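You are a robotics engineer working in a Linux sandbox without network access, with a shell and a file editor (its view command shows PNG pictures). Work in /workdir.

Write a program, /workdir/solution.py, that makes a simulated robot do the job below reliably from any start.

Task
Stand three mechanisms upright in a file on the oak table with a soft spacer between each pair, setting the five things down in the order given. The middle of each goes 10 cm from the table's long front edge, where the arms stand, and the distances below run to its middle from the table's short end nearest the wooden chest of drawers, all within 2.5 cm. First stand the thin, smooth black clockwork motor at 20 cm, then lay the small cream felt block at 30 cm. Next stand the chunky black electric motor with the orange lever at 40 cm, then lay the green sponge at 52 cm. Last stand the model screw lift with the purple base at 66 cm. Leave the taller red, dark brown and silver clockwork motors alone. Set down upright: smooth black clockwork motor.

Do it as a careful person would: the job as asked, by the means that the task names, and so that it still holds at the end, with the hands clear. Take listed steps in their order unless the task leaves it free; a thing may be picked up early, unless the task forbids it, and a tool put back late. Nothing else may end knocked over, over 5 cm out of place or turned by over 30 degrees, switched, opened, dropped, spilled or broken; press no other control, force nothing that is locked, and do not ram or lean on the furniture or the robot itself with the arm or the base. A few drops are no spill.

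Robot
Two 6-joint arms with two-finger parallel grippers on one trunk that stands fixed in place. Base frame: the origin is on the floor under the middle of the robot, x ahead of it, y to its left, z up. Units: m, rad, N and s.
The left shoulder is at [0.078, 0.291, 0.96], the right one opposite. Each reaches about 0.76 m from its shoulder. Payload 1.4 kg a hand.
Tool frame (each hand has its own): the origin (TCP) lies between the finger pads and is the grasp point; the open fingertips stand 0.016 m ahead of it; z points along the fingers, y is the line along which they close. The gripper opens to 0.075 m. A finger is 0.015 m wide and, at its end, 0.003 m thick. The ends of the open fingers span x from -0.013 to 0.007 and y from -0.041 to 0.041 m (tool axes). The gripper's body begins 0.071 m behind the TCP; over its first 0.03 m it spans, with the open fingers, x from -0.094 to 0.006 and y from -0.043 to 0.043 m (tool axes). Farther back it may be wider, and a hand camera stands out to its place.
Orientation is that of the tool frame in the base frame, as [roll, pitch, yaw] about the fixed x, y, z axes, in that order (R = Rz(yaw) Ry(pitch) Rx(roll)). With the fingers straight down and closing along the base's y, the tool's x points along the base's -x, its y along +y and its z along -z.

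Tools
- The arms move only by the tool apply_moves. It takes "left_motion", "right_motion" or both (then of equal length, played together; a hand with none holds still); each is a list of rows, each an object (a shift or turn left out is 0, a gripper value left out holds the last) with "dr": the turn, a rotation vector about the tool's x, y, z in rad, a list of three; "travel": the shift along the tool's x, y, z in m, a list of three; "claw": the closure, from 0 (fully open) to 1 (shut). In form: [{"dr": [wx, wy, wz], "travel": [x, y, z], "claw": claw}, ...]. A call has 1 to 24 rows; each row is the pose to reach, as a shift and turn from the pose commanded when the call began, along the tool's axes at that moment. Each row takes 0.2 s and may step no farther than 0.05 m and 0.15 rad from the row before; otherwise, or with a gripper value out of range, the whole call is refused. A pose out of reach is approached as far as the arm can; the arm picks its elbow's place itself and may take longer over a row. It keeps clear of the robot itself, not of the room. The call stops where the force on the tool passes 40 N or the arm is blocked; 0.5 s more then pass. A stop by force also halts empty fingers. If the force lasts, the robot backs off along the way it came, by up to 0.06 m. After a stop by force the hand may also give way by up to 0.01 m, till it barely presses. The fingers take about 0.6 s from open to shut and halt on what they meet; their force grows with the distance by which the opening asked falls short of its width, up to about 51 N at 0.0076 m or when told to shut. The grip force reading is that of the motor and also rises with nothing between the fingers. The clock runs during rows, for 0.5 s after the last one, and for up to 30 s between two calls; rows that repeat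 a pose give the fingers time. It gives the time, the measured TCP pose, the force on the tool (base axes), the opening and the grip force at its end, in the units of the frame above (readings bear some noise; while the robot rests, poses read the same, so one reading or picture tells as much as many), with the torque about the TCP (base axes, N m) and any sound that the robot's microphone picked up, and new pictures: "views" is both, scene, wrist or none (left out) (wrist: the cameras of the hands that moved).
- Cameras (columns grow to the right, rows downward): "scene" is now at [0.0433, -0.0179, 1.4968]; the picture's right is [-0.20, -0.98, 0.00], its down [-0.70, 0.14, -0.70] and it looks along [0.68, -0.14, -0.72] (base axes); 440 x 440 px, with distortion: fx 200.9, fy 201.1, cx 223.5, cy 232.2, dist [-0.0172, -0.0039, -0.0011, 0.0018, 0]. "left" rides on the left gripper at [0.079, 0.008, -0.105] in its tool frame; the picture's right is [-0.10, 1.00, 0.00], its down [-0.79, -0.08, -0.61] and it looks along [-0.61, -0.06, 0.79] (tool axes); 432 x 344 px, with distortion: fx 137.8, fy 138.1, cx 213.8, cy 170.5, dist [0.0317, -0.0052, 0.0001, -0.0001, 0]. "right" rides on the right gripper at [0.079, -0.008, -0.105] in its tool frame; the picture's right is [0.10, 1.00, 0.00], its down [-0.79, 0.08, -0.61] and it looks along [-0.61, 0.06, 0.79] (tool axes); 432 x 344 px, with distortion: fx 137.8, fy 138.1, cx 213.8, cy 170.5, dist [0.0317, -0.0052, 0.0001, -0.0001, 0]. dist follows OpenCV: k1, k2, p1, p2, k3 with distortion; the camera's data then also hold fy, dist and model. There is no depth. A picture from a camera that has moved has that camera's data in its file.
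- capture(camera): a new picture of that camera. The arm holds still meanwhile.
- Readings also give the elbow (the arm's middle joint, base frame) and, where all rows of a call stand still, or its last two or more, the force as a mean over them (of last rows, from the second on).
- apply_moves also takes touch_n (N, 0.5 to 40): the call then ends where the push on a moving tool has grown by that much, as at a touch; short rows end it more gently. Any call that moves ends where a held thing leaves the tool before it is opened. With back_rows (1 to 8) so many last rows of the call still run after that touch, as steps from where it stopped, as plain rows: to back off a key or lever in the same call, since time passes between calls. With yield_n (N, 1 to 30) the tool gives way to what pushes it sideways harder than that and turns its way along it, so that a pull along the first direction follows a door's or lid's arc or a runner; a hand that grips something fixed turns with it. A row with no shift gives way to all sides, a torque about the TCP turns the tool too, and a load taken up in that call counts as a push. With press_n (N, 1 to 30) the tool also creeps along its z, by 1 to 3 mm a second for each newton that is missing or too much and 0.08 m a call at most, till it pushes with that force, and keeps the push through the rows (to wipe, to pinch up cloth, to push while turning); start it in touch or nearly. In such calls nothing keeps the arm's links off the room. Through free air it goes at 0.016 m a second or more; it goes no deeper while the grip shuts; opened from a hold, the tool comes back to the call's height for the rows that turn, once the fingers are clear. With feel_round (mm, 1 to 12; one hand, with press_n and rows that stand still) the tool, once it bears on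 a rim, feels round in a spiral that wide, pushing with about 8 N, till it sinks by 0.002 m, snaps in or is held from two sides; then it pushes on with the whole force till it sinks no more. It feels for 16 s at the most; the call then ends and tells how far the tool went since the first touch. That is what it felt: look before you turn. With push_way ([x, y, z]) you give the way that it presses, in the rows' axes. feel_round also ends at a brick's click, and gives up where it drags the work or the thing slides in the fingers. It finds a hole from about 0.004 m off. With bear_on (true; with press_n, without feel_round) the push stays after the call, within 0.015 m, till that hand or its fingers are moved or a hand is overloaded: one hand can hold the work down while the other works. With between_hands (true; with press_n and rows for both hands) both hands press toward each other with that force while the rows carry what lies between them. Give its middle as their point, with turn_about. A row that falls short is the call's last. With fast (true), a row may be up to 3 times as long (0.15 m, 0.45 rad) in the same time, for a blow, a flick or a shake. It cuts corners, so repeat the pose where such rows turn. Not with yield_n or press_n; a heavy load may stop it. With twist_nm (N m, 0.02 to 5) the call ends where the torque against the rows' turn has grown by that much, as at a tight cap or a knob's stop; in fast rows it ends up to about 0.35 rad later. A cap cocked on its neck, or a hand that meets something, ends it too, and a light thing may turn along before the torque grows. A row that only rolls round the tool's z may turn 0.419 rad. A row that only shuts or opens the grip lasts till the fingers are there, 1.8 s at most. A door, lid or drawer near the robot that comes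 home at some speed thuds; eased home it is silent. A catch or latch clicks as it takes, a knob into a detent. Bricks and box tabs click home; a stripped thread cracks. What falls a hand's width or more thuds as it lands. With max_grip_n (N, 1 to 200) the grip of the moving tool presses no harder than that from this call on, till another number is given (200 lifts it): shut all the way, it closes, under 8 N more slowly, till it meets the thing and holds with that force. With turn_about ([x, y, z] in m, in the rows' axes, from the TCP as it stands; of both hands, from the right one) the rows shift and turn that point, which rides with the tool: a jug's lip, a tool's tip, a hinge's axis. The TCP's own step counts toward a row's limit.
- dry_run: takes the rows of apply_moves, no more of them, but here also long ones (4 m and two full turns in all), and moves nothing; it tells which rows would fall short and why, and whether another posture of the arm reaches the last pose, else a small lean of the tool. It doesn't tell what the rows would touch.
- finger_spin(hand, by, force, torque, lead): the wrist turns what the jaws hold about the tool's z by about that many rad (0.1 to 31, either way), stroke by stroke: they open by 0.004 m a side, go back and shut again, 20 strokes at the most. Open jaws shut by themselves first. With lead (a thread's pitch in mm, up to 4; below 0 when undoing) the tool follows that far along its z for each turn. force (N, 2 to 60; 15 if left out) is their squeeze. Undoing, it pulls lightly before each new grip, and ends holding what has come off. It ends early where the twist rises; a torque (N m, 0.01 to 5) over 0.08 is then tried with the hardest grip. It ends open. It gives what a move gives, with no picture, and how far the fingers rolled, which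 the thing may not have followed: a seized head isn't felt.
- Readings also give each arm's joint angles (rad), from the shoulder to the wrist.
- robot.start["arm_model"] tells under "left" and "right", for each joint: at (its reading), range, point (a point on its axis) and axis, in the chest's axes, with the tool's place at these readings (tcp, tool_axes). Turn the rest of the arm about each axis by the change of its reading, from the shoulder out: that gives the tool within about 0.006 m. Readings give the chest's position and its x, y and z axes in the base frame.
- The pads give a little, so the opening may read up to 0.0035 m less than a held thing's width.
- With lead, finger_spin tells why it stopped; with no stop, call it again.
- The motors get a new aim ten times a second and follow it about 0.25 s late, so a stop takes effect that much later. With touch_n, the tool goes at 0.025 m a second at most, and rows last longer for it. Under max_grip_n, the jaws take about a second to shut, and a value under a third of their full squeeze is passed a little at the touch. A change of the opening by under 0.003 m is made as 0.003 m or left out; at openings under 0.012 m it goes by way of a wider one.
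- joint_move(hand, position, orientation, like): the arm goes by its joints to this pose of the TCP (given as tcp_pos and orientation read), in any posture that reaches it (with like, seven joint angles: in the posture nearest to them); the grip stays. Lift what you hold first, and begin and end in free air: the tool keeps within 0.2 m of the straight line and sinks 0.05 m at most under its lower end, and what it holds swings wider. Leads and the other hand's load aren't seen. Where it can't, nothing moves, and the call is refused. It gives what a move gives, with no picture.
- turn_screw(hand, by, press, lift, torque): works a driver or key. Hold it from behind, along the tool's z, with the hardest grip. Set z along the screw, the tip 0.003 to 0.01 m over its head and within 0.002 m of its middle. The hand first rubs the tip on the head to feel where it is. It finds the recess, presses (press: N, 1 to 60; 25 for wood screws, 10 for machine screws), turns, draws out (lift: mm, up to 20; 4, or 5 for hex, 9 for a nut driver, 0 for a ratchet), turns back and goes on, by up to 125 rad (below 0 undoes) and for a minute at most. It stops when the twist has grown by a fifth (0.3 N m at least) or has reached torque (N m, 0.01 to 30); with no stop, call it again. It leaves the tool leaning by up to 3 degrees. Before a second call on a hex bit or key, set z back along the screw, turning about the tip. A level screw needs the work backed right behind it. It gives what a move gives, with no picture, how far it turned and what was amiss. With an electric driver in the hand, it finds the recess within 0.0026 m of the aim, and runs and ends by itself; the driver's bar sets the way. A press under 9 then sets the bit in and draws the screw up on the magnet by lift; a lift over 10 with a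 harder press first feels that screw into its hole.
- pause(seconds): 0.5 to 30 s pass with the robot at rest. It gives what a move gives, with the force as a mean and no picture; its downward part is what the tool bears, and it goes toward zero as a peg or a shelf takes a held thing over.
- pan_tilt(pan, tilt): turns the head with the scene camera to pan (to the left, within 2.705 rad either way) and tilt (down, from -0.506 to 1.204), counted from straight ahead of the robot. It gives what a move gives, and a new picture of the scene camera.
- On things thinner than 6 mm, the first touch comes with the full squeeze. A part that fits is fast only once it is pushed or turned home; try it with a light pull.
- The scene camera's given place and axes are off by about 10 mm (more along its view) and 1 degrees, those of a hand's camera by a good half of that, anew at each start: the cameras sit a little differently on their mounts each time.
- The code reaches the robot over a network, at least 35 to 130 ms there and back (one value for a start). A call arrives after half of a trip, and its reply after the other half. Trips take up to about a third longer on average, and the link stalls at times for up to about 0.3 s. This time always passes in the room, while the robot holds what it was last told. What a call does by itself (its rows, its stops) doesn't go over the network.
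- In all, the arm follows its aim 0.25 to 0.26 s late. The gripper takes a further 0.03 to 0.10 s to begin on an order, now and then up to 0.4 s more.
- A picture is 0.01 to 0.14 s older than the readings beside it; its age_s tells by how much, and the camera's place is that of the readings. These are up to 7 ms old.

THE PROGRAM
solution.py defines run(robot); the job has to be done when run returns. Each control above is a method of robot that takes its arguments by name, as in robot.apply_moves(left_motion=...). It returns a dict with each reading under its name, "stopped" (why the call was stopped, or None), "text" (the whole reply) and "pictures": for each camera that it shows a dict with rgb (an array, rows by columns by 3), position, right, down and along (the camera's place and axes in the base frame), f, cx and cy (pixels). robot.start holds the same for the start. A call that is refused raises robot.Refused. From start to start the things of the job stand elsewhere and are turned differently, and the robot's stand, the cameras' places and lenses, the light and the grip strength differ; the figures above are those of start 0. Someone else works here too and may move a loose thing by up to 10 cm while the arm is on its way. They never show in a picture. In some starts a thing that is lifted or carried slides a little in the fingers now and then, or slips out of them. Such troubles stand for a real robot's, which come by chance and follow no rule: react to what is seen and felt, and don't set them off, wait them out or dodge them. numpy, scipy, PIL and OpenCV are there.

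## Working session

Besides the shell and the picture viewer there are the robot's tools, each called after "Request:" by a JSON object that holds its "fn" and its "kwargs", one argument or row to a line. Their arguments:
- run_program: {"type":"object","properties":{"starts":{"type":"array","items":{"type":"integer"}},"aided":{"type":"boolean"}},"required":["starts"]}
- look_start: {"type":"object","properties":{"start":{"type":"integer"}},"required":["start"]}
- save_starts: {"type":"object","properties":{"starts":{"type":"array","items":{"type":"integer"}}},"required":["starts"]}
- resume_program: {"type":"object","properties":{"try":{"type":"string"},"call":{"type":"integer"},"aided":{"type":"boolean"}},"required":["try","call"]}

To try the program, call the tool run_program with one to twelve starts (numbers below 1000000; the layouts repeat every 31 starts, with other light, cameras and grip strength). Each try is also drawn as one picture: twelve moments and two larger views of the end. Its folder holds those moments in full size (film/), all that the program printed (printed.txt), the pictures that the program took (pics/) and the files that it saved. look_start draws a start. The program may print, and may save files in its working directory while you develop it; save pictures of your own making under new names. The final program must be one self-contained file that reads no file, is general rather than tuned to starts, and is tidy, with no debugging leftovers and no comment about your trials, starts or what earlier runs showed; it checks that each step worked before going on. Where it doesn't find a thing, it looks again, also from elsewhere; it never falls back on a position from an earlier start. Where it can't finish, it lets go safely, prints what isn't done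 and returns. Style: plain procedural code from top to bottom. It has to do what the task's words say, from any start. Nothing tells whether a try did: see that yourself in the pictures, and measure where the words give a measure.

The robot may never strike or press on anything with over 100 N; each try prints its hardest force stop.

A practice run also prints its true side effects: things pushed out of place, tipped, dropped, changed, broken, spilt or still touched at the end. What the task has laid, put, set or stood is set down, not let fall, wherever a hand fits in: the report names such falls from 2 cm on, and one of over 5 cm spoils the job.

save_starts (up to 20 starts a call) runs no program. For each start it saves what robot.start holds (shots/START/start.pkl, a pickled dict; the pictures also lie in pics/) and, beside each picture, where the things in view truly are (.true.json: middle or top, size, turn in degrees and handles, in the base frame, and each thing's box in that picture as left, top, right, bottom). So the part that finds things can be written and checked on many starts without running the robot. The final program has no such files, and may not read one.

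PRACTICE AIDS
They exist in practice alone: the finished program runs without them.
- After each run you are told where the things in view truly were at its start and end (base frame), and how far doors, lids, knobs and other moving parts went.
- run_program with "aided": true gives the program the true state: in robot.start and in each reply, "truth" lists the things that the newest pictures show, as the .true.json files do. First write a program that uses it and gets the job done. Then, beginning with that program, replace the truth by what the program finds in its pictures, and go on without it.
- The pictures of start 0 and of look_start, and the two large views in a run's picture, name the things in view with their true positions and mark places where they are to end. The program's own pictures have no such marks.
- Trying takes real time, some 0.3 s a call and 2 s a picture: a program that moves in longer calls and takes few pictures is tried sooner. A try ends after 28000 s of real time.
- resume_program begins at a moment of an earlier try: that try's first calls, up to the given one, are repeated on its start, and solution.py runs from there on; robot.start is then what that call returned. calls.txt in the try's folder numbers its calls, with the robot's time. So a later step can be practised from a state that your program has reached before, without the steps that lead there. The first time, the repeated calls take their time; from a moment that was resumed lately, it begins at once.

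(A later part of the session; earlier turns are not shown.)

```bash
cd /workdir && cat hdr.py && cat parts/a_cam.py parts/b_calib.py
```

```text
import functools
import itertools

import cv2
import numpy as np
from scipy import ndimage, optimize
from scipy.spatial.transform import Rotation as Rot
# ---------------------------------------------------------------- cameras

def camera_of(picture):
    """A picture of the robot's reply, with its axes as the rows of R."""
    rgb = np.asarray(picture["rgb"], np.float32)
    return dict(rgb=rgb, grey=rgb.mean(axis=2), p=np.array(picture["position"], float),
                R=Rot.from_matrix([picture["right"], picture["down"], picture["along"]]).as_matrix(),
                f=np.array([picture["f"], picture.get("fy", picture["f"])]),
                c=np.array([picture["cx"], picture["cy"]]), dist=picture.get("dist", np.zeros(5)))


def project(cam, points):
    """Pixels of points; those behind the camera or far off its axis land outside the picture."""
    v = (points - cam["p"]) @ cam["R"].T
    xy = v[..., :2] / np.maximum(v[..., 2:], 1e-3)
    x, y = xy[..., 0], xy[..., 1]
    k1, k2, p1, p2 = cam["dist"][:4]
    r = np.minimum(x * x + y * y, 4.0)
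    gain = 1 + k1 * r + k2 * r * r
    skew = np.clip(np.stack([2 * p1 * x * y + p2 * (r + 2 * x * x),
                             p1 * (r + 2 * y * y) + 2 * p2 * x * y], -1), -0.1, 0.1)
    return np.clip((xy * gain[..., None] + skew) * cam["f"] + cam["c"], -3000, 3000)


def shifted(cam, change, pivot=None):
    """The camera shifted by change[:3] and turned by change[3:6] about the pivot."""
    pivot = cam["p"] if pivot is None else pivot
    turn = Rot.from_rotvec(change[3:6]).as_matrix()
    return dict(cam, p=pivot + turn @ (cam["p"] - pivot) + change[:3], R=cam["R"] @ turn.T)


def sample(image, pixels, outside=0.0):
    uv = pixels.reshape(-1, 2)
    values = ndimage.map_coordinates(image, [uv[:, 1], uv[:, 0]], order=1, cval=outside)
    return values.reshape(pixels.shape[:-1])


def segment(a, b, side, kind, count):
    """Marks along a straight edge: rows of point, direction, darker side and kind (0 step, 1 dark line)."""
    a, b = np.array(a, float), np.array(b, float)
    points = a + np.linspace(0, 1, count)[:, None] * (b - a)
    return np.c_[points, np.tile(np.r_[(b - a) / np.linalg.norm(b - a), side, kind], (count, 1))]


def find_marks(cam, marks, reach):
    """Searches across each mark for its edge. Returns pixels, normals and whether it showed."""
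    uv = project(cam, marks[:, :3])
    along = project(cam, marks[:, :3] + 0.002 * marks[:, 3:6]) - uv
    along /= np.linalg.norm(along, axis=1, keepdims=True) + 1e-9
    normal = np.c_[-along[:, 1], along[:, 0]]
    aside = project(cam, marks[:, :3] + 0.002 * marks[:, 6:9]) - uv
    normal *= np.where((aside * normal).sum(1) < 0, -1, 1)[:, None]
    steps = np.arange(-reach, reach + 0.1, 0.5)
    padded = np.arange(-reach - 7, reach + 7.1, 0.5)
    grid = (uv[:, None, None] + padded[None, :, None, None] * normal[:, None, None]
            + np.arange(-2, 3)[None, None, :, None] * along[:, None, None])
    profile = sample(cam["grey"], grid, np.nan).mean(axis=2)
    sharp, soft = (ndimage.gaussian_filter1d(profile, s, axis=1, truncate=3) for s in (1.5, 4))

    def at(curve, lag):
        return curve[:, 14 + lag:14 + lag + len(steps)]

    thin = (np.minimum(at(sharp, -7), at(sharp, 7)) + (at(sharp, -7) + at(sharp, 7)) / 2) / 2 - at(sharp, 0)
    thick = np.minimum(at(sharp, -13), at(sharp, 13)) - at(soft, 0)
    step = at(sharp, -2) - at(sharp, 2)
    response = np.where(marks[:, 9:] > 0, np.maximum(thin, 0) + np.maximum(thick, 0), step)
    response /= np.maximum(at(sharp, -13), at(sharp, 13)).mean(axis=1, keepdims=True) + 10
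    usable = np.isfinite(response).all(axis=1)
    response = np.nan_to_num(response)
    best = np.clip(response.argmax(axis=1), 1, response.shape[1] - 2)
    low, peak, high = (response[np.arange(len(best)), best + i] for i in (-1, 0, 1))
    offset = steps[best] + 0.25 * (high - low) / np.maximum(2 * peak - low - high, 1e-6)
    seen = usable & (peak > 0.06) & (peak >= np.maximum(low, high))
    return uv + offset[:, None] * normal, normal, seen


def fit_marks(model, spread, guess, reaches):
    """Fits values, spread about zero, so that the marks of model(values) lie on their edges.

    model returns a list of (camera, marks). Returns the values and which marks then agree."""
    values = np.array(guess, float)
    for reach in reaches:
        found = [find_marks(cam, marks, reach) for cam, marks in model(values)]
        pixels, normals, seen = (np.concatenate(part) for part in zip(*found))

        def misses(v):
            uv = np.concatenate([project(cam, marks[:, :3]) for cam, marks in model(v)])
            return ((uv - pixels) * normals).sum(axis=1)

        for _ in range(6):
            miss = misses(values)
            slope = np.array([misses(values + 0.01 * e) - miss for e in np.diag(spread)]).T / 0.01
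            weight = seen / (1 + (miss / max(0.6, reach / 4)) ** 2) ** 2
            values -= spread * np.linalg.solve(slope.T @ (slope * weight[:, None]) + np.eye(len(spread)),
                                               slope.T @ (weight * miss) + values / spread)
    return values, seen & (np.abs(misses(values)) < 1.2)
# ---------------------------------------------------------------- the table and the cameras' true places

def turn_z(angle):
    cos, sin = np.cos(angle), np.sin(angle)
    return np.array([[cos, -sin, 0], [sin, cos, 0], [0, 0, 1]])


def on_table(table, depth, along, height=0.0):
    """Base coordinates of points given from the table's front edge and its end by the drawers."""
    local = np.stack(np.broadcast_arrays(depth, along, height), -1).astype(float)
    return local @ turn_z(table[2]).T + [table[0], table[1], TABLE_Z]


def table_marks(table, count):
    """The gaps between the planks and the rim of the table top."""
    back, left = turn_z(table[2]).T[:2]
    marks = [segment(on_table(table, d, 0.03), on_table(table, d, 1.2), back, 1, count) for d in PLANK_GAPS]
    for depth, side in ((0.0, -back), (TABLE_DEPTH, back)):
        marks.append(segment(on_table(table, depth, 0.03), on_table(table, depth, 1.2), side, 0, count))
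    marks.append(segment(on_table(table, 0.02, 0), on_table(table, 0.8, 0), -left, 0, count))
    return np.vstack(marks)


def stand_marks():
    """The rim of the dark plate on which the robot's arms stand."""
    back, front, half, z = STAND_PLATE
    marks = [segment([front, -0.3, z], [front, 0.3, z], [-1, 0, 0], 0, 30)]
    for s in (-1, 1):
        marks.append(segment([back, s * 0.38, z], [back, s * 0.08, z], [1, 0, 0], 0, 12))
        marks.append(segment([back + 0.01, s * half, z], [back + 0.11, s * half, z], [0, -s, 0], 0, 10))
    return np.vstack(marks)


def remounted(cam, error):
    """The camera with an error of its mount (in its own axes) taken into account."""
    return shifted(cam, np.r_[error[:3] @ cam["R"], error[3:6] @ cam["R"]])


def rough_table(cam):
    """The table's corner and turn, from a view rectified onto the height of its top."""
    step = 0.004
    xs, ys = np.arange(0.1, 1.2, step), np.arange(-0.9, 0.6, step)
    best = (-np.inf, None)
    for yaw in np.radians(np.arange(-9, 9.1, 1.5)):
        top = sample(cam["grey"], project(cam, on_table((0, 0, yaw), xs[:, None], ys[None, :])), np.nan)
        rows = np.nan_to_num(top[:, np.abs(ys - 0.1) < 0.3])
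        across = ndimage.gaussian_filter1d(rows.mean(axis=1), 0.8)
        gap = np.minimum(np.roll(across, 4), np.roll(across, -4)) - across
        rise = np.roll(across, -4) - np.roll(across, 4)
        fronts = np.arange(15, 115)
        score = 0.5 * rise[fronts] + sum(gap[fronts + round(d / step)] for d in PLANK_GAPS[:3])
        front = fronts[score.argmax()]
        if score.max() > best[0]:
            strip = top[front + 5:front + 150]
            end = np.median(np.nan_to_num(strip[:, 6:] - strip[:, :-6]), axis=0).argmax() + 3
            best = (score.max(), np.r_[on_table((0, 0, yaw), xs[front], ys[end])[:2], yaw])
    return best[1]


def fit_table(cams):
    """The head camera's mount error and the table's place, or None where the edges don't agree."""
    spread = np.array([0.01, 0.01, 0.025, 0.017, 0.017, 0.017])
    stand = stand_marks()
    error, _ = fit_marks(lambda v: [(remounted(c, v), stand) for c in cams], spread, np.zeros(6), (16, 8, 4))
    rough = rough_table(remounted(cams[0], error))

    def model(v):
        marks = np.vstack([stand, table_marks(rough + v[6:], 50)])
        return [(remounted(c, v), marks) for c in cams]

    values, agree = fit_marks(model, np.r_[spread, 0.03, 0.03, 0.02], np.r_[error, 0, 0, 0], (6, 3, 2))
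    agree = agree.reshape(len(cams), -1).any(axis=0)
    lines = agree[len(stand):].reshape(-1, 50).mean(axis=1)
    if agree[:len(stand)].mean() < 0.5 or min(lines[0], lines[1], lines[-1]) < 0.4:
        return None
    return values[:6], rough + values[6:]


def fit_hand_mount(cam, p, R):
    """A hand camera's place in the tool's frame, set right by the outline of the open fingers."""
    marks = []
    for s in (-1, 1):
        marks.append(segment([-0.012, s * 0.0375, 0.0065], [-0.0385, s * 0.0375, -0.0335], [0, s, 0], 0, 12))
        marks.append(segment([0.008, s * 0.0402, 0.0075], [0.008, s * 0.0446, -0.0155], [0, -s, 0], 0, 10))
    marks = np.vstack(marks)
    local = dict(cam, p=(cam["p"] - p) @ R, R=cam["R"] @ R)
    spread = np.array([0.005, 0.005, 0.008, 0.005, 0.005, 0.005])
    error, agree = fit_marks(lambda v: [(remounted(local, v), marks)], spread, np.zeros(6), (14, 7, 3, 2))
    local = remounted(local, error)
    return (local["p"], local["R"]) if agree.mean() > 0.8 else None


def silhouette(cam, parts, window=None, zoom=1):
    """A mask of convex parts (corner points each) in the picture, or in a window of it."""
    u0, v0, u1, v1 = window or (0, 0, cam["grey"].shape[1], cam["grey"].shape[0])
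    mask = np.zeros(((v1 - v0) * zoom, (u1 - u0) * zoom), np.uint8)
    parts = np.asarray(parts)
    for uv, ahead in zip(project(cam, parts), (parts - cam["p"]) @ cam["R"][2] > 0):
        corners = np.round(((uv - [u0, v0] + 0.5) * zoom - 0.5) * 16).astype(np.int32)
        if ahead.any():
            cv2.fillConvexPoly(mask, cv2.convexHull(corners), 1, cv2.LINE_8, 4)
    return mask


def box(x, y, z):
    return np.array([[a, b, c] for a in x for b in y for c in z], float)


def hand_parts(opening):
    """Convex parts of the gripper in the tool's frame; the last two are its camera."""
    parts = []
    for s in (-1, 1):
        levels = [box(x, (s * opening / 2, s * (opening / 2 + thick)), (z,)) for z, x, thick in FINGER_SECTIONS]
        parts += [np.vstack(pair) for pair in zip(levels, levels[1:])]
    middle, half, turn = CAMERA_HEAD
    head = Rot.from_euler("y", turn).apply(box(*((-h, h) for h in half))) + middle
    return np.array(parts + [box(*b) for b in GRIPPER_BODY] + [box(*CAMERA_STALK), head])


def fit_hand_view(cam, tcp, table, guess, span):
    """How the hand truly lies off its reading (shift, and turn about the TCP), from the table's lines.

    Turns of up to span about the guess are searched. Also returns how many marks agree."""
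    first = shifted(cam, guess, tcp)
    marks = table_marks(table, 240)
    uv = project(first, marks[:, :3])
    run = np.r_[0, np.cumsum(np.linalg.norm(np.diff(uv, axis=0), axis=1))]
    marks = marks[(np.diff(run // 6, prepend=-1) > 0) & (sample(cam["free"], uv) > 0.5)]
    if len(marks) < 30:
        return guess, 0
    grey = cam["grey"]
    closed = cv2.morphologyEx(grey, cv2.MORPH_CLOSE, np.ones((13, 13), np.uint8))
    ridge = np.clip((closed - grey) / (closed + 10) - 0.08, 0, 0.2) * cv2.erode(wood(cam, closed), np.ones((5, 5)))
    rim = np.hypot(*np.gradient(cv2.GaussianBlur(grey, (0, 0), 1.2))) / (closed + 10)
    near = np.linalg.norm(marks[:, :3] - cam["p"], axis=1) < 0.22
    maps = ((marks[:, 9] == 0, cv2.GaussianBlur(np.minimum(rim, 0.06), (0, 0), 1.5) * 2),
            ((marks[:, 9] > 0) & ~near, cv2.GaussianBlur(ridge, (0, 0), 1.5) * 1.5),
            ((marks[:, 9] > 0) & near, cv2.GaussianBlur(ridge, (0, 0), 4)))
    angles = np.radians(np.arange(-span, span + 0.1))
    turns = np.stack(np.meshgrid(angles, angles, angles, indexing="ij"), -1).reshape(-1, 3)
    matrices = Rot.from_rotvec(guess[3:] + turns).as_matrix()
    score = sum(sample(image * cam["free"], project(cam, (marks[use, :3] - tcp - guess[:3]) @ matrices + tcp)).sum(1)
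                for use, image in maps if use.any())
    spread = np.r_[[0.004] * 3, [np.radians(span) / 3] * 3]
    best = (-np.inf, guess, 0)
    for _ in range(4):
        turn = turns[score.argmax()]
        score[np.linalg.norm(turns - turn, axis=1) < np.radians(2.2)] = -1
        values, agree = fit_marks(lambda v: [(shifted(cam, guess + v, tcp), marks)], spread,
                                  np.r_[0, 0, 0, turn], (6, 3, 2))
        merit = agree.sum() - ((values / spread) ** 2).sum()
        if merit > best[0]:
            best = (merit, guess + values, int(agree.sum()))
    return best[1:]


def wood(cam, closed):
    """1 where the surroundings are as bright and warm as the table top."""
    blurred = cv2.blur(cam["rgb"], (9, 9))
    return ((closed > 80) & (blurred[..., 0] > 1.05 * blurred[..., 2])).astype(np.float32)
```

```bash
cd /workdir && cat parts/c_find.py parts/d_plan.py
```

```text
# ---------------------------------------------------------------- finding the things

def placed(parts, pose):
    """Points of a thing's own frame in the base frame, with the thing standing at pose (x, y, yaw)."""
    return np.asarray(parts) @ turn_z(pose[2]).T + [pose[0], pose[1], TABLE_Z]


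def shape_of(name, key="shape"):
    return np.array([box(*b) for b in THINGS[name].get(key, ())]).reshape(-1, 8, 3)


def likeness(cam, table, colour):
    """Per pixel, from -1 to 1, how much it looks like the colour rather than like the table."""
    depth, along = np.meshgrid(np.linspace(0.02, 0.55, 40), np.linspace(0.02, 1.0, 60))
    uv = project(cam, on_table(table, depth, along))
    uv = uv[sample(cam["free"], uv) > 0.5]
    tones = np.stack([sample(cam["rgb"][..., i], uv) for i in range(3)], -1).reshape(-1, 3)
    top = np.percentile(tones, 60, axis=0) if len(tones) > 20 else np.array([230.0, 180.0, 110.0])
    r, g, b = cv2.split(cam["rgb"] + 4)
    level = r / max(top[0], 1.85 * top[2])
    magenta = (r + b) / (2 * g)
    if colour == "green":
        tests = [(0.86 - magenta) / 0.06, (g / r - 0.93) / 0.06, (level - 0.08) / 0.04]
    elif colour == "purple":
        tests = [(magenta - 1.08) / 0.06, (b / g - 0.68) / 0.08, (b / r - 0.36) / 0.08, (level - 0.1) / 0.06]
    elif colour == "black":
        limit = 0.57
        if cam["p"][2] < TABLE_Z + 0.4:       # a hand's camera sees the hand's shadow, which is dark but orange
            limit = np.clip(0.54 + 0.6 * (b / r * top[0] / top[2] - 1), 0.36, limit)
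        tests = [np.maximum((limit - level) / 0.13, np.minimum((b / g - 0.81) / 0.06, (0.82 - r / top[0]) / 0.1)),
                 np.maximum(0.3 + (0.53 - level) / 0.35, (b / g - 0.62) / 0.2).clip(0.2)]
    else:
        size = 2 * int(cam["f"][0] * 0.06 / max(cam["p"][2] - TABLE_Z, 0.1)) + 1
        around = np.maximum(cv2.medianBlur(cam["rgb"][..., 2].astype(np.uint8), size) + 4.0, 0.85 * top[2])
        felt = np.minimum(1.25 * top[2] + 0.35 * around, top[0] + 8)
        around = np.minimum(around, felt - 24)
        lit = np.minimum((b - (around + felt) / 2) / (felt - around) * 4, (b / g - 0.73) / 0.05)
        shaded = np.min([(b / r - top[2] / top[0] - 0.19) / 0.07, (level - 0.25) / 0.06, (1 - r / top[0]) / 0.05], axis=0)
        tests = [np.maximum(lit, shaded), (0.1 - np.abs(magenta - 0.97)) / 0.04]
    return np.clip(np.min(tests, axis=0), -1, 1).astype(np.float32)


def fit_thing(cam, like, name, guess, spread, trust=0.001):
    """The pose near the guess at which the thing's outline covers the most of its colour.

    Also returns how well it matches there (up to 1) and how much of the outline is in sight."""
    shape, holes, faint = (shape_of(name, key) for key in ("shape", "holes", "faint"))
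    uv = project(cam, placed(shape, guess)).reshape(-1, 2)
    extent = min(np.ptp(uv, axis=0).max(), 300)
    limit = cam["grey"].shape[::-1]
    low = np.clip(uv.min(axis=0) - 0.6 * extent, 0, limit).astype(int)
    high = np.clip(uv.max(axis=0) + 0.6 * extent, 0, limit).astype(int)
    if (high - low).min() < 8:
        return np.array(guess, float), 0.0, 0.0
    window, zoom = (*low, *high), int(np.clip(160 // extent, 1, 5))
    crop, grey = (cv2.resize(image[low[1]:high[1], low[0]:high[0]], None, fx=zoom, fy=zoom)
                  for image in (like, cam["grey"]))
    gains = np.maximum(crop, 0)

    def mask_of(parts, pose):
        return silhouette(cam, placed(parts, pose), window, zoom)

    def outline(pose):
        return mask_of(shape, pose) & ~mask_of(holes, pose) if len(holes) else mask_of(shape, pose)

    def total(image, mask):
        return cv2.mean(image, mask)[0] * cv2.countNonZero(mask)

    def cost(v):
        pose = guess + v * spread
        mask = outline(pose)
        extra = total(gains, mask_of(faint, pose) & ~mask) if len(faint) else 0.0
        return trust * area * (v @ v) - total(crop, mask) - 0.7 * extra

    v, area = np.zeros(3), cv2.countNonZero(outline(guess))
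    for size in (1.0, -0.5, 0.25):
        v = optimize.minimize(cost, v, method="Nelder-Mead", options=dict(
            initial_simplex=v + size * np.vstack([np.zeros(3), np.eye(3)]), xatol=0.03, fatol=np.inf)).x
    pose = guess + v * spread
    whole, inner = mask_of(np.vstack([shape, faint]), pose), outline(pose) > 0
    gap, width = (np.ones((2 * int(n * zoom) + 1,) * 2, np.uint8) for n in (1, 1.5 + 0.08 * extent))
    ring = cv2.dilate(whole, width) > cv2.dilate(whole, gap)
    shown = np.count_nonzero(crop[inner])
    match = crop[inner].sum() / max(shown, 1) - gains[ring].sum() / max(ring.sum(), 1)
    if name == "felt block" and (whole > inner).sum() > 0.1 * inner.sum() > 0:     # glare has no shaded side
        match *= np.clip((0.95 - np.percentile(grey[whole > inner], 35) / np.median(grey[inner])) / 0.12, 0, 1)
    return pose, match, shown / max(inner.sum(), 1)


def candidates(cam, like, name, table, expected, pull, count):
    """The best places for a thing on the part of the table within reach, as (merit, match, pose)."""
    depth, along = np.meshgrid(np.arange(0.03, 0.56, 0.008), np.arange(0.03, 1.0, 0.008))
    places = on_table(table, depth.ravel(), along.ravel())
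    corners = shape_of(name).reshape(-1, 3)
    spans = zip(corners.min(axis=0), corners.max(axis=0), (5, 3, 2))
    inner = box(*(np.linspace(low, high, 2 * n + 1)[1::2] for low, high, n in spans))
    ring = np.array([turn_z(a) @ [1.3 * bounds(name)[2], 0, inner[:, 2].mean()] for a in np.arange(12) * np.pi / 6])
    yaws = table[2] + np.radians([0, 45, -45, 90])
    score = np.max([sample(like, project(cam, places[:, None] + inner @ turn_z(yaw).T)).mean(axis=1) for yaw in yaws], 0)
    score -= np.maximum(sample(like, project(cam, places[:, None] + ring)), 0).mean(axis=1)
    score -= 0.6 * pull * np.linalg.norm(places[:, :2] - expected[:2], axis=1)
    found = []
    for _ in range(count):
        place = places[score.argmax(), :2]
        score[np.linalg.norm(places[:, :2] - place, axis=1) < 0.055] = -np.inf
        fits = [fit_thing(cam, like, name, np.r_[place, yaw], np.array([0.008, 0.008, 0.2])) for yaw in yaws]
        pose, match, shown = max(fits, key=lambda fit: fit[1])
        if name != "screw lift":       # its ends look alike from afar: it is taken to face the way it did
            pose[2] = (pose[2] - expected[2] + np.pi / 2) % np.pi - np.pi / 2 + expected[2]
        if name.endswith("motor"):
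            pose, match, shown = fit_thing(cam, like, name, pose, np.array([0.008, 0.004, 0.05]))
        match *= min(1.0, shown / 0.7)
        found.append((match - pull * np.linalg.norm(pose[:2] - expected[:2]), match, pose))
    return sorted(found, key=lambda entry: -entry[0])


def covered(cam, name, pose):
    """1 where a thing shows in the picture."""
    return cv2.dilate(silhouette(cam, placed(shape_of(name, "solid"), pose)), np.ones((3, 3), np.uint8))


def find_things(cam, table, expected, pull, known):
    """The known poses and those that a picture adds. Of look-alikes, the one nearer the expected place wins."""
    top = [on_table(table, d, a) for d in np.linspace(0, 0.7, 8) for a in np.linspace(0, 1.2, 13)]
    poses = dict(known)
    for group, count in SEARCH_ORDER:
        names = [name for name in group if name not in known]
        like = likeness(cam, table, THINGS[group[0]]["colour"]) * cam["free"] * silhouette(cam, [top])
        for name, pose in poses.items():
            like *= 1 - covered(cam, name, pose)
        options = itertools.product(*(candidates(cam, like, name, table, expected[name], pull, count)
                                      for name in names))
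        apart = [o for o in options if len(o) < 2 or np.linalg.norm(o[0][2][:2] - o[1][2][:2]) > 0.04]
        for name, (_, match, pose) in zip(names, max(apart, key=lambda o: sum(e[0] for e in o), default=())):
            DBG[name] = match
            if match > 0.28 and clearance(placed(thing_surface(name), pose), poses) > -0.009:
                poses[name] = pose
    return poses
# ---------------------------------------------------------------- planning

def tool_axes(yaw, tilt):
    """The tool's axes with the fingers pointing down, tilted forward, and the hand turned about the vertical."""
    return Rot.from_euler("ZY", [yaw, -tilt]).as_matrix() @ np.diag([-1.0, 1.0, -1.0])


def hand_pose(stance):
    """The tool's pose for a stance: the pads' x, y and z, the hand's yaw and its tilt."""
    R = tool_axes(stance[3], stance[4])
    return stance[:3] - R @ PAD, R


def as_read(job, hand, stance):
    """What the hand's readings say when it truly is in this stance."""
    p, R = hand_pose(stance)
    error = job["error"][hand]
    return p - error[:3], Rot.from_rotvec(-error[3:]).as_matrix() @ R


def strain(job, hand, stance):
    """0 where the arm reaches the stance with ease, up to 1 near the limits of its joints, inf beyond."""
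    arm = job["arms"][hand]
    p, R = as_read(job, hand, stance)
    p = p - job["chest"]
    points, axes, zero = (np.array(arm[key], float) for key in ("point", "axis", "at"))
    low, high = np.array(arm["range"]).T
    q = np.array([np.arctan2(p[1] - points[0, 1], p[0] - points[0, 0]), 0.5, 0, 1.5, 0.6, 1.57, 0])
    for _ in range(20):
        turn, shift, joints = np.eye(3), np.zeros(3), []
        for point, axis, angle in zip(points, axes, q - zero):
            joints.append((turn @ point + shift, turn @ axis))
            own = cv2.Rodrigues(axis * angle)[0]
            shift, turn = shift + turn @ (point - own @ point), turn @ own
        tcp = turn @ arm["tcp"] + shift
        miss = np.r_[p - tcp, 0.3 * cv2.Rodrigues(R @ arm["tool_axes"] @ turn.T)[0].ravel()]
        if np.linalg.norm(miss) < 0.001:
            spare = np.minimum(q - low, high - q)[high > low].min()
            worst = max(0.0, (0.2 - spare) / 0.17, (0.85 - q[3]) / 0.45)
            return worst if worst < 1 else np.inf
        centres, ways = np.array(joints).transpose(1, 0, 2)
        slope = np.vstack([np.cross(ways, tcp - centres).T, 0.3 * ways.T]) * (high > low)
        step = slope.T @ np.linalg.solve(slope @ slope.T + 1e-4 * np.eye(6), miss)
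        q = np.clip(q + step * min(1, 0.5 / np.abs(step).max()), low, high)
    return np.inf


def surface(parts):
    """Points on the faces of convex parts with eight corners each."""
    points = []
    for corners in np.reshape(parts, (-1, 2, 2, 2, 3)):
        lengths = [np.linalg.norm(np.diff(corners, axis=i), axis=-1).max() for i in range(3)]
        grid = box(*(np.linspace(0, 1, int(length / (0.005 + 0.15 * min(lengths))) + 2) for length in lengths))
        grid = grid[((grid == 0) | (grid == 1)).any(axis=1)]
        points.append(np.einsum("ia,ib,ic,abcd->id", *(np.c_[1 - w, w] for w in grid.T), corners, optimize=True))
    return np.vstack(points)


@functools.cache
def hand_surface(opening):
    return surface(hand_parts(opening))


@functools.cache
def thing_surface(name):
    return surface(shape_of(name, "solid"))


@functools.cache
def bounds(name):
    """The lower and upper corners of a thing's solid boxes, and how far they reach out and up."""
    low, high = np.array(THINGS[name]["solid"]).transpose(2, 0, 1)
    return low, high, np.hypot(*np.maximum(-low, high).max(axis=0)[:2]), high[:, 2].max()


def clearance(points, poses):
    """The least distance, up to 0.02, from points to the things at these poses; negative inside one."""
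    least = 0.02
    x, y, z = points.T
    for name, pose in poses.items():
        low, high, radius, top = bounds(name)
        margin = max(least, 0)
        near = (z < TABLE_Z + top + margin) & ((x - pose[0]) ** 2 + (y - pose[1]) ** 2 < (radius + margin) ** 2)
        if near.any():
            local = ((points[near] - [pose[0], pose[1], TABLE_Z]) @ turn_z(pose[2])).T
            out = np.maximum(low[..., None] - local, local - high[..., None])
            least = min(least, (np.linalg.norm(np.maximum(out, 0), axis=1) + np.minimum(out.max(axis=1), 0)).min())
    return least


def hand_room(stances, opening, poses):
    """The clearance of the hand in these stances from the things, and of its camera from the table."""
    room, points = np.inf, hand_surface(round(opening, 3))
    for p, R in map(hand_pose, stances):
        moved = points @ R.T + p
        room = min(room, clearance(moved, poses), moved[points[:, 2] < -0.08, 2].min() - TABLE_Z)
    return room


def stance_at(grip, pose):
    """The stance of a hand that has this grip on a thing standing at the pose."""
    return np.r_[placed(grip["pad"], pose), (pose[2] + grip["turn"] + np.pi) % (2 * np.pi) - np.pi, grip["tilt"]]


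def stood_off(name, stance, share=1.0):
    """The stance from which the hand comes in: from above, or for the lift from in front of its frame."""
    if name == "screw lift":
        return stance + share * np.r_[turn_z(stance[3]) @ [-0.06, 0, 0.012], 0, LIFT_VIEW_TILT - stance[4]]
    height = max(b[2][1] for b in THINGS[name]["solid"])
    return stance + share * np.array([0, 0, 2 * (height - THINGS[name]["tips"] + 0.01), 0, 0])


def overhead(hand, stance):
    """A stance above this one, in easy reach, at the height at which the hand travels over everything."""
    shoulder = np.array([SHOULDER[0], HANDS[hand] * SHOULDER[1]])
    out = stance[:2] - shoulder
    return np.r_[shoulder + out * min(1, 0.48 / np.linalg.norm(out)), TRAVEL_Z, stance[3], min(stance[4], np.radians(45))]


def risen(stance):
    return stance + [0, 0, 0.04, 0, 0]


def way_in(name, stance):
    """The stances by which the hand comes to this one."""
    way = [stood_off(name, stance, share) for share in (1, 0.55, 0.25, 0)]
    return [risen(way[0])] + way


def arm_cost(job, hand, name, stance, opening, poses):
    """The cost of the arm's strain at a stance, and of its way there from overhead."""
    off = stood_off(name, stance)
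    top = overhead(hand, off)
    cost = 0.0
    for place in (stance, risen(stance), risen(off), top):
        cost = max(cost, 6 * strain(job, hand, place))
        if cost == np.inf:
            return cost
    return cost + lack(hand_room(np.linspace(risen(off), top, 5)[:-1], opening, poses))


def lack(room):
    """The cost of having only so much clearance."""
    return 1000 * max(0.014 - room, 0) + 3000 * max(0.005 - room, 0)


def grips_for(name, pose, others):
    """The ways of taking a thing, as (cost, grip), the cheapest first."""
    thing, options = THINGS[name], []
    for (x, y, turn, width), tilt in itertools.product(thing["grips"], np.radians(thing["tilts"])):
        height = thing["tips"] + 0.011 * np.sin(tilt) + 0.012 * np.cos(tilt)
        grip = dict(pad=np.array([x, y, height]), turn=np.radians(turn), tilt=tilt, width=width)
        stance = stance_at(grip, pose)
        if abs(stance[3]) > np.radians(110):
            continue
        skew = abs((turn + 45) % 90 - 45)
        cost = (0.2 * skew + 150 * abs(x - thing["grips"][0][0]) + 1.5 * abs(stance[3]) + 60 * width
                + 2 * abs(tilt - np.radians(max(25, thing["tilts"][0]))))
        for gap in (0.007,) if name == "screw lift" else (0.014, 0.0075):
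            opening = min(width + 2 * gap, 0.075)
            room = hand_room(way_in(name, stance), opening, others)
            own = hand_room(way_in(name, stance)[2:], opening, {name: pose})
            options.append((cost + lack(room) + lack(own + 0.008) + 300 * (0.014 - gap), dict(grip, opening=opening)))
            if room > 0.014 or opening == width + 0.015:
                break
    return sorted(options, key=lambda option: option[0])


def load_room(name, grip, pose, height, others):
    """The clearance of a thing that is carried at this height, and of the hand that holds it."""
    stance = stance_at(grip, pose) + [0, 0, height, 0, 0]
    return min(clearance(placed(thing_surface(name), pose) + [0, 0, height], others),
               hand_room([stance], grip["width"], others))


def landing(job, hand, name, grip, goal, others):
    """The best pose to set the thing down in, near the goal and square to the table, as (cost, pose)."""
    options = []
    for yaw, dx, dy in itertools.product((0, 12, -12, 25, -25, 40, -40), (0, 0.009, -0.009), (0, 0.009, -0.009)):
        square = np.round(grip["turn"] / (np.pi / 2)) * np.pi / 2
        pose = np.r_[goal[:2] + [dx, dy], job["table"][2] + np.radians(yaw) - square]
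        options.append((0.15 * abs(yaw) + 400 * np.hypot(dx, dy), pose))
    best = (np.inf, None)
    for cost, pose in sorted(options, key=lambda option: option[0]):
        if cost >= best[0]:
            break
        stance = stance_at(grip, pose)
        cost += lack(min(hand_room(way_in(name, stance), grip["opening"], others),
                         load_room(name, grip, pose, 0, others) + 0.006))
        if cost < best[0]:
            cost += arm_cost(job, hand, name, stance, grip["opening"], dict(others, **{name: pose}))
            best = min(best, (cost, pose), key=lambda option: option[0])
    return best


def bends(table, hand, start, end):
    """Ways from one pose to another, as the poses at which they bend. A hand turned inward reaches farther across."""
    ways = [[], [(end[0], start[1])], [(start[0] - 0.03, start[1])], [(start[0], end[1])], [(start[0] + 0.03, end[1])]]
    for x in table[0] + np.array([0.21, 0.26, 0.31]):
        ways += [[(x, end[1])], [(x, start[1]), (x, end[1])]]
    yaws = [end[2], end[2] - 0.5 * HANDS[hand]] + [start[2]] * int(abs(end[2] - start[2]) > 0.25)
    return [[np.r_[corner, yaw] for corner in way] for way in ways for yaw in yaws]


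def route(job, hand, name, grip, start, end, others, budget):
    """The lowest clear way to carry a thing, beside the others rather than over them, as (cost, height, stops)."""
    end = np.r_[end[:2], start[2] + stance_at(grip, end)[3] - stance_at(grip, start)[3]]
    groups = [(dict(others), 0.02)]       # a neighbour of either end may be passed as closely as it stands there
    for other, place in others.items():
        room = min(load_room(name, grip, pose, CARRY_HEIGHTS[0], {other: place}) for pose in (start, end))
        if lack(room):
            groups.append(({other: groups[0][0].pop(other)}, room))
    options = []
    for way in bends(job["table"], hand, start, end):
        if all(strain(job, hand, risen(stance_at(grip, pose))) < 1 for pose in way):
            legs = list(zip([start] + way, way + [end]))
            lengths = [np.linalg.norm((b - a)[:2]) + 0.1 * abs(b[2] - a[2]) for a, b in legs]
            poses = np.vstack([np.linspace(a, b, int(length / 0.015) + 2) for (a, b), length in zip(legs, lengths)])
            options += [(120 * (height - CARRY_HEIGHTS[0]) + 8 * (height > 0.045) + 0.5 * len(way) + 5 * sum(lengths),
                         height, way + [end], poses) for height in CARRY_HEIGHTS]
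    best = (budget, None, None)
    for cost, height, stops, poses in sorted(options, key=lambda option: option[0]):
        if cost >= best[0]:
            break
        extra = 0.0
        for pose, (group, least) in itertools.product(np.vstack([poses[i::5] for i in (2, 0, 4, 1, 3)]), groups):
            room = load_room(name, grip, pose, height, group)
            over = height > CARRY_HEIGHTS[0] and clearance(placed(thing_surface(name), pose), group) < -0.002
            extra = max(extra, lack(room) - lack(least) + 5 * over if room > min(0, least - 0.001) else np.inf)
            if cost + extra >= best[0]:
                break
        else:
            best = (cost + extra, height, stops)
    return best


def plan_transfer(job, name, goal):
    """The best hand, grip and way to bring a thing to the goal, or None."""
    pose = job["poses"][name]
    others = {other: p for other, p in job["poses"].items() if other != name}
    best, tried = dict(cost=60), 0
    for grip_cost, grip in grips_for(name, pose, others):
        if grip_cost >= best["cost"] or tried > (25 if "hand" in best else 80):
            break
        for hand in sorted(HANDS, key=lambda h: -HANDS[h] * pose[1]):
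            cost = grip_cost + arm_cost(job, hand, name, stance_at(grip, pose), grip["opening"], job["poses"])
            if cost < best["cost"]:
                tried += 1
                extra, end = landing(job, hand, name, grip, goal, others)
                cost += extra
            if cost < best["cost"]:
                extra, height, stops = route(job, hand, name, grip, pose, end, others, best["cost"] - cost)
                if stops:
                    best = dict(cost=cost + extra, hand=hand, grip=grip, height=height, stops=stops)
    return best if "hand" in best else None


def goal_of(job, name):
    return on_table(job["table"], FILE_DEPTH, dict(FILE)[name])[:2]


def plan_room(job, name):
    """A thing that is in the way of this one and a plan to put it aside, or None. Later things are tried first."""
    def easy(poses):
        plan = plan_transfer(dict(job, poses=poses), name, goal_of(job, name))
        return plan is not None and plan["cost"] < CRAMPED

    spots = on_table(job["table"], *np.meshgrid(np.arange(0.1, 0.37, 0.04), np.arange(0.1, 0.85, 0.04))).reshape(-1, 3)
    for other, _ in FILE[::-1]:
        rest = {key: pose for key, pose in job["poses"].items() if key != other}
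        if other == name or not easy(rest):
            continue
        taken = [rest[name][:2]] + [goal_of(job, key) for key, _ in FILE if key != other]
        tried = 0
        for spot in sorted(spots, key=lambda s: np.linalg.norm(s[:2] - job["poses"][other][:2])):
            pose = np.r_[spot[:2], job["table"][2]]
            if (np.linalg.norm(taken - pose[:2], axis=1).min() < bounds(other)[2] + 0.07
                    or clearance(placed(thing_surface(other), pose), rest) < 0.02):
                continue
            tried += 1
            if tried > 12:
                break
            plan = plan_transfer(job, other, pose) if easy({**rest, other: pose}) else None
            if plan and plan["cost"] < CRAMPED:
                return other, plan
    return None
```

```bash
cd /workdir && cat parts/e_move.py
```

```text
# ---------------------------------------------------------------- moving and looking

def reading(job, hand):
    reply = job["reply"]
    return np.array(reply[hand + "_tcp_pos"]), Rot.from_euler("xyz", reply[hand + "_orientation"]).as_matrix()


def stance_now(job, hand):
    """The stance in which the hand truly is, by its readings."""
    p, R = offset_pose(*reading(job, hand), job["error"][hand])
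    return np.r_[p + R @ PAD, job["stance"][hand][3:]]


def offset_pose(p, R, offset):
    return p + offset[:3], Rot.from_rotvec(offset[3:]).as_matrix() @ R


def play(job, hand, rows, aim=None, **options):
    """Runs rows that lead one hand to a new aim. False where they were cut short."""
    try:
        reply = job["reply"] = job["robot"].apply_moves(**{hand + "_motion": rows}, **options)
    except job["robot"].Refused as reason:
        print("A move was refused:", reason)
        return False
    if reply["stopped"] or "out of reach" in reply["text"]:
        job["aim"][hand] = offset_pose(*reading(job, hand), np.zeros(6) if reply["stopped"] else job["trim"][hand])
        return False
    job["aim"][hand] = aim or job["aim"][hand]
    return True


def move(job, hand, p, R, step):
    """Takes the hand's aim along a straight line, easing in and out."""
    from_p, from_R = job["aim"][hand]
    shift, turn = (p - from_p) @ from_R, Rot.from_matrix(from_R.T @ R).as_rotvec()
    count = int(np.clip(np.ceil(max(np.linalg.norm(shift), np.linalg.norm(turn) / 3) / step), 1, 23))
    shares = np.minimum(np.arange(1, count + 2) / count, 1)
    shares = shares * shares * (3 - 2 * shares)
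    return play(job, hand, [dict(travel=(shift * s).tolist(), dr=(turn * s).tolist()) for s in shares], (p, R))


def steer(job, hand, stance, step=0.02, trims=0):
    """Brings the hand to a stance, then trims its aim by what the soft joints leave over. False where held up."""
    p, R = as_read(job, hand, stance)
    job["stance"][hand] = stance
    while move(job, hand, *offset_pose(p, R, job["trim"][hand]), step):
        at_p, at_R = reading(job, hand)
        miss = np.r_[p - at_p, Rot.from_matrix(R @ at_R.T).as_rotvec()]
        if trims == 0 or np.linalg.norm(miss * [1, 1.5, 0.8, 0.06, 0.06, 0.06]) < 0.0022:
            return np.linalg.norm(miss[:3]) < 0.03
        job["trim"][hand] = job["trim"][hand] + 0.85 * miss * min(1, 0.018 / np.linalg.norm(miss[:3]))
        trims -= 1
    return False


def travel(job, hand, stance):
    """Swings the empty hand to a stance at travelling height."""
    p, R = as_read(job, hand, stance)
    job["trim"][hand], job["stance"][hand] = np.zeros(6), stance
    try:
        job["reply"] = job["robot"].joint_move(hand=hand, position=p.tolist(), like=job["reply"][hand + "_joint angles"],
                                               orientation=Rot.from_matrix(R).as_euler("xyz").tolist())
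    except job["robot"].Refused:
        return move(job, hand, p, R, 0.03)
    job["aim"][hand] = reading(job, hand) if job["reply"]["stopped"] else (p, R)
    return not job["reply"]["stopped"]


def set_fingers(job, hand, opening, squeeze=200):
    """Opens or shuts the fingers and returns the width at which they then stand."""
    claw = float(np.clip(1 - opening / FULL_OPENING, 0, 1))
    play(job, hand, [dict(claw=claw)] * 3, max_grip_n=squeeze)
    return job["reply"][hand + "_grip_width"]


def hand_view(job, hand):
    """A picture of a hand's camera at its true place. It also renews what is known of the hand's error."""
    play(job, hand, [{}], views="wrist")
    p, R = reading(job, hand)
    cam = camera_of(job["reply"]["pictures"][hand])
    opening = job["reply"][hand + "_grip_width"]
    if job["mount"][hand] is None and opening > FULL_OPENING - 0.001:
        job["mount"][hand] = fit_hand_mount(cam, p, R)
    if job["mount"][hand] is not None:
        cam.update(p=p + R @ job["mount"][hand][0], R=job["mount"][hand][1] @ R.T)
    free = 1.0 - cv2.dilate(silhouette(cam, hand_parts(opening)[:-3] @ R.T + p), np.ones((5, 5), np.uint8))
    cam["free"] = free
    for name, pose in job["poses"].items():
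        cam["free"] = cam["free"] * (1 - covered(shifted(cam, job["error"][hand], p), name, pose))
    error, count = fit_hand_view(cam, p, job["table"], job["error"][hand], 3 if job["known"][hand] else 8)
    if count < 85:
        error, count = max((error, count), fit_hand_view(cam, p, job["table"], job["error"][hand], 6), key=lambda f: f[1])
    DBG["line"] = (error, count)
    if count >= (50 if job["known"][hand] else 80):
        job["error"][hand], job["known"][hand] = error, True
    return dict(shifted(cam, job["error"][hand], p), free=free)


def refit(job, cam, name):
    """A thing's pose in a close view, or None where it no longer stands where it was."""
    pose = job["poses"][name]
    like = likeness(cam, job["table"], THINGS[name]["colour"]) * cam["free"]
    own = covered(cam, name, pose)
    for other, place in job["poses"].items():
        nearer = np.linalg.norm(place[:2] - cam["p"][:2]) < np.linalg.norm(pose[:2] - cam["p"][:2])
        if other != name:
            like[covered(cam, other, place) > (0 if nearer else own)] = 0
    found, match, shown = fit_thing(cam, like.astype(np.float32), name, pose, np.array([0.006, 0.006, 0.06]), 0.008)
    DBG["fit"] = (found - pose, match, shown)
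    if match < 0.35 or np.linalg.norm((found - pose)[:2]) > 0.028 or abs(found[2] - pose[2]) > 0.25:
        return None
    return found


def calibrate(job):
    """Parks the arms, then finds the table and how the head's camera and the hands truly lie."""
    robot = job["robot"]
    for hand in HANDS:
        p, R = reading(job, hand)
        move(job, hand, np.r_[p[:2], max(p[2], TRAVEL_Z)], R, 0.03)
        travel(job, hand, PARKED[hand])
    for aside in (0.0, 0.12, -0.12):
        cams = [camera_of(robot.pan_tilt(pan=pan + aside, tilt=tilt)["pictures"]["scene"]) for pan, tilt in HEAD_VIEWS]
        fit = fit_table(cams) or fit_table(cams[1:])
        if fit:
            job["head_error"], job["table"] = fit
            break
    else:
        return False
    for hand, side in HANDS.items():
        for y, tilt in ((0.2, 0.35), (0.1, 0.55), (0.3, 0.15)):
            if not job["known"][hand] or job["mount"][hand] is None:
                travel(job, hand, np.array([job["table"][0] + 0.1, side * y, TRAVEL_Z, 0, tilt]))
                hand_view(job, hand)
        travel(job, hand, PARKED[hand])
    return True


def survey(job):
    """Finds the things with the head's camera, and missing ones from elsewhere. Returns those still missing."""
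    expected = {name: np.r_[goal_of(job, name), job["table"][2]] for name, _ in FILE}
    expected["scale"] = job["table"]
    expected.update(job["poses"])
    pull, job["poses"] = 1.5 if job["poses"] else 0.5, {}
    for view in HEAD_VIEWS + tuple(HANDS):
        if view in HANDS:
            travel(job, view, np.array([job["table"][0] + 0.08, HANDS[view] * 0.15, TRAVEL_Z, 0, 0.35]))
            cam = hand_view(job, view)
            travel(job, view, PARKED[view])
        else:
            picture = job["robot"].pan_tilt(pan=view[0], tilt=view[1])["pictures"]["scene"]
            cam = remounted(camera_of(picture), job["head_error"])
            cam["free"] = np.ones_like(cam["grey"])
        job["poses"] = find_things(cam, job["table"], expected, pull, job["poses"])
        missing = [name for name, _ in FILE if name not in job["poses"]]
        if not missing:
            break
    return missing
```

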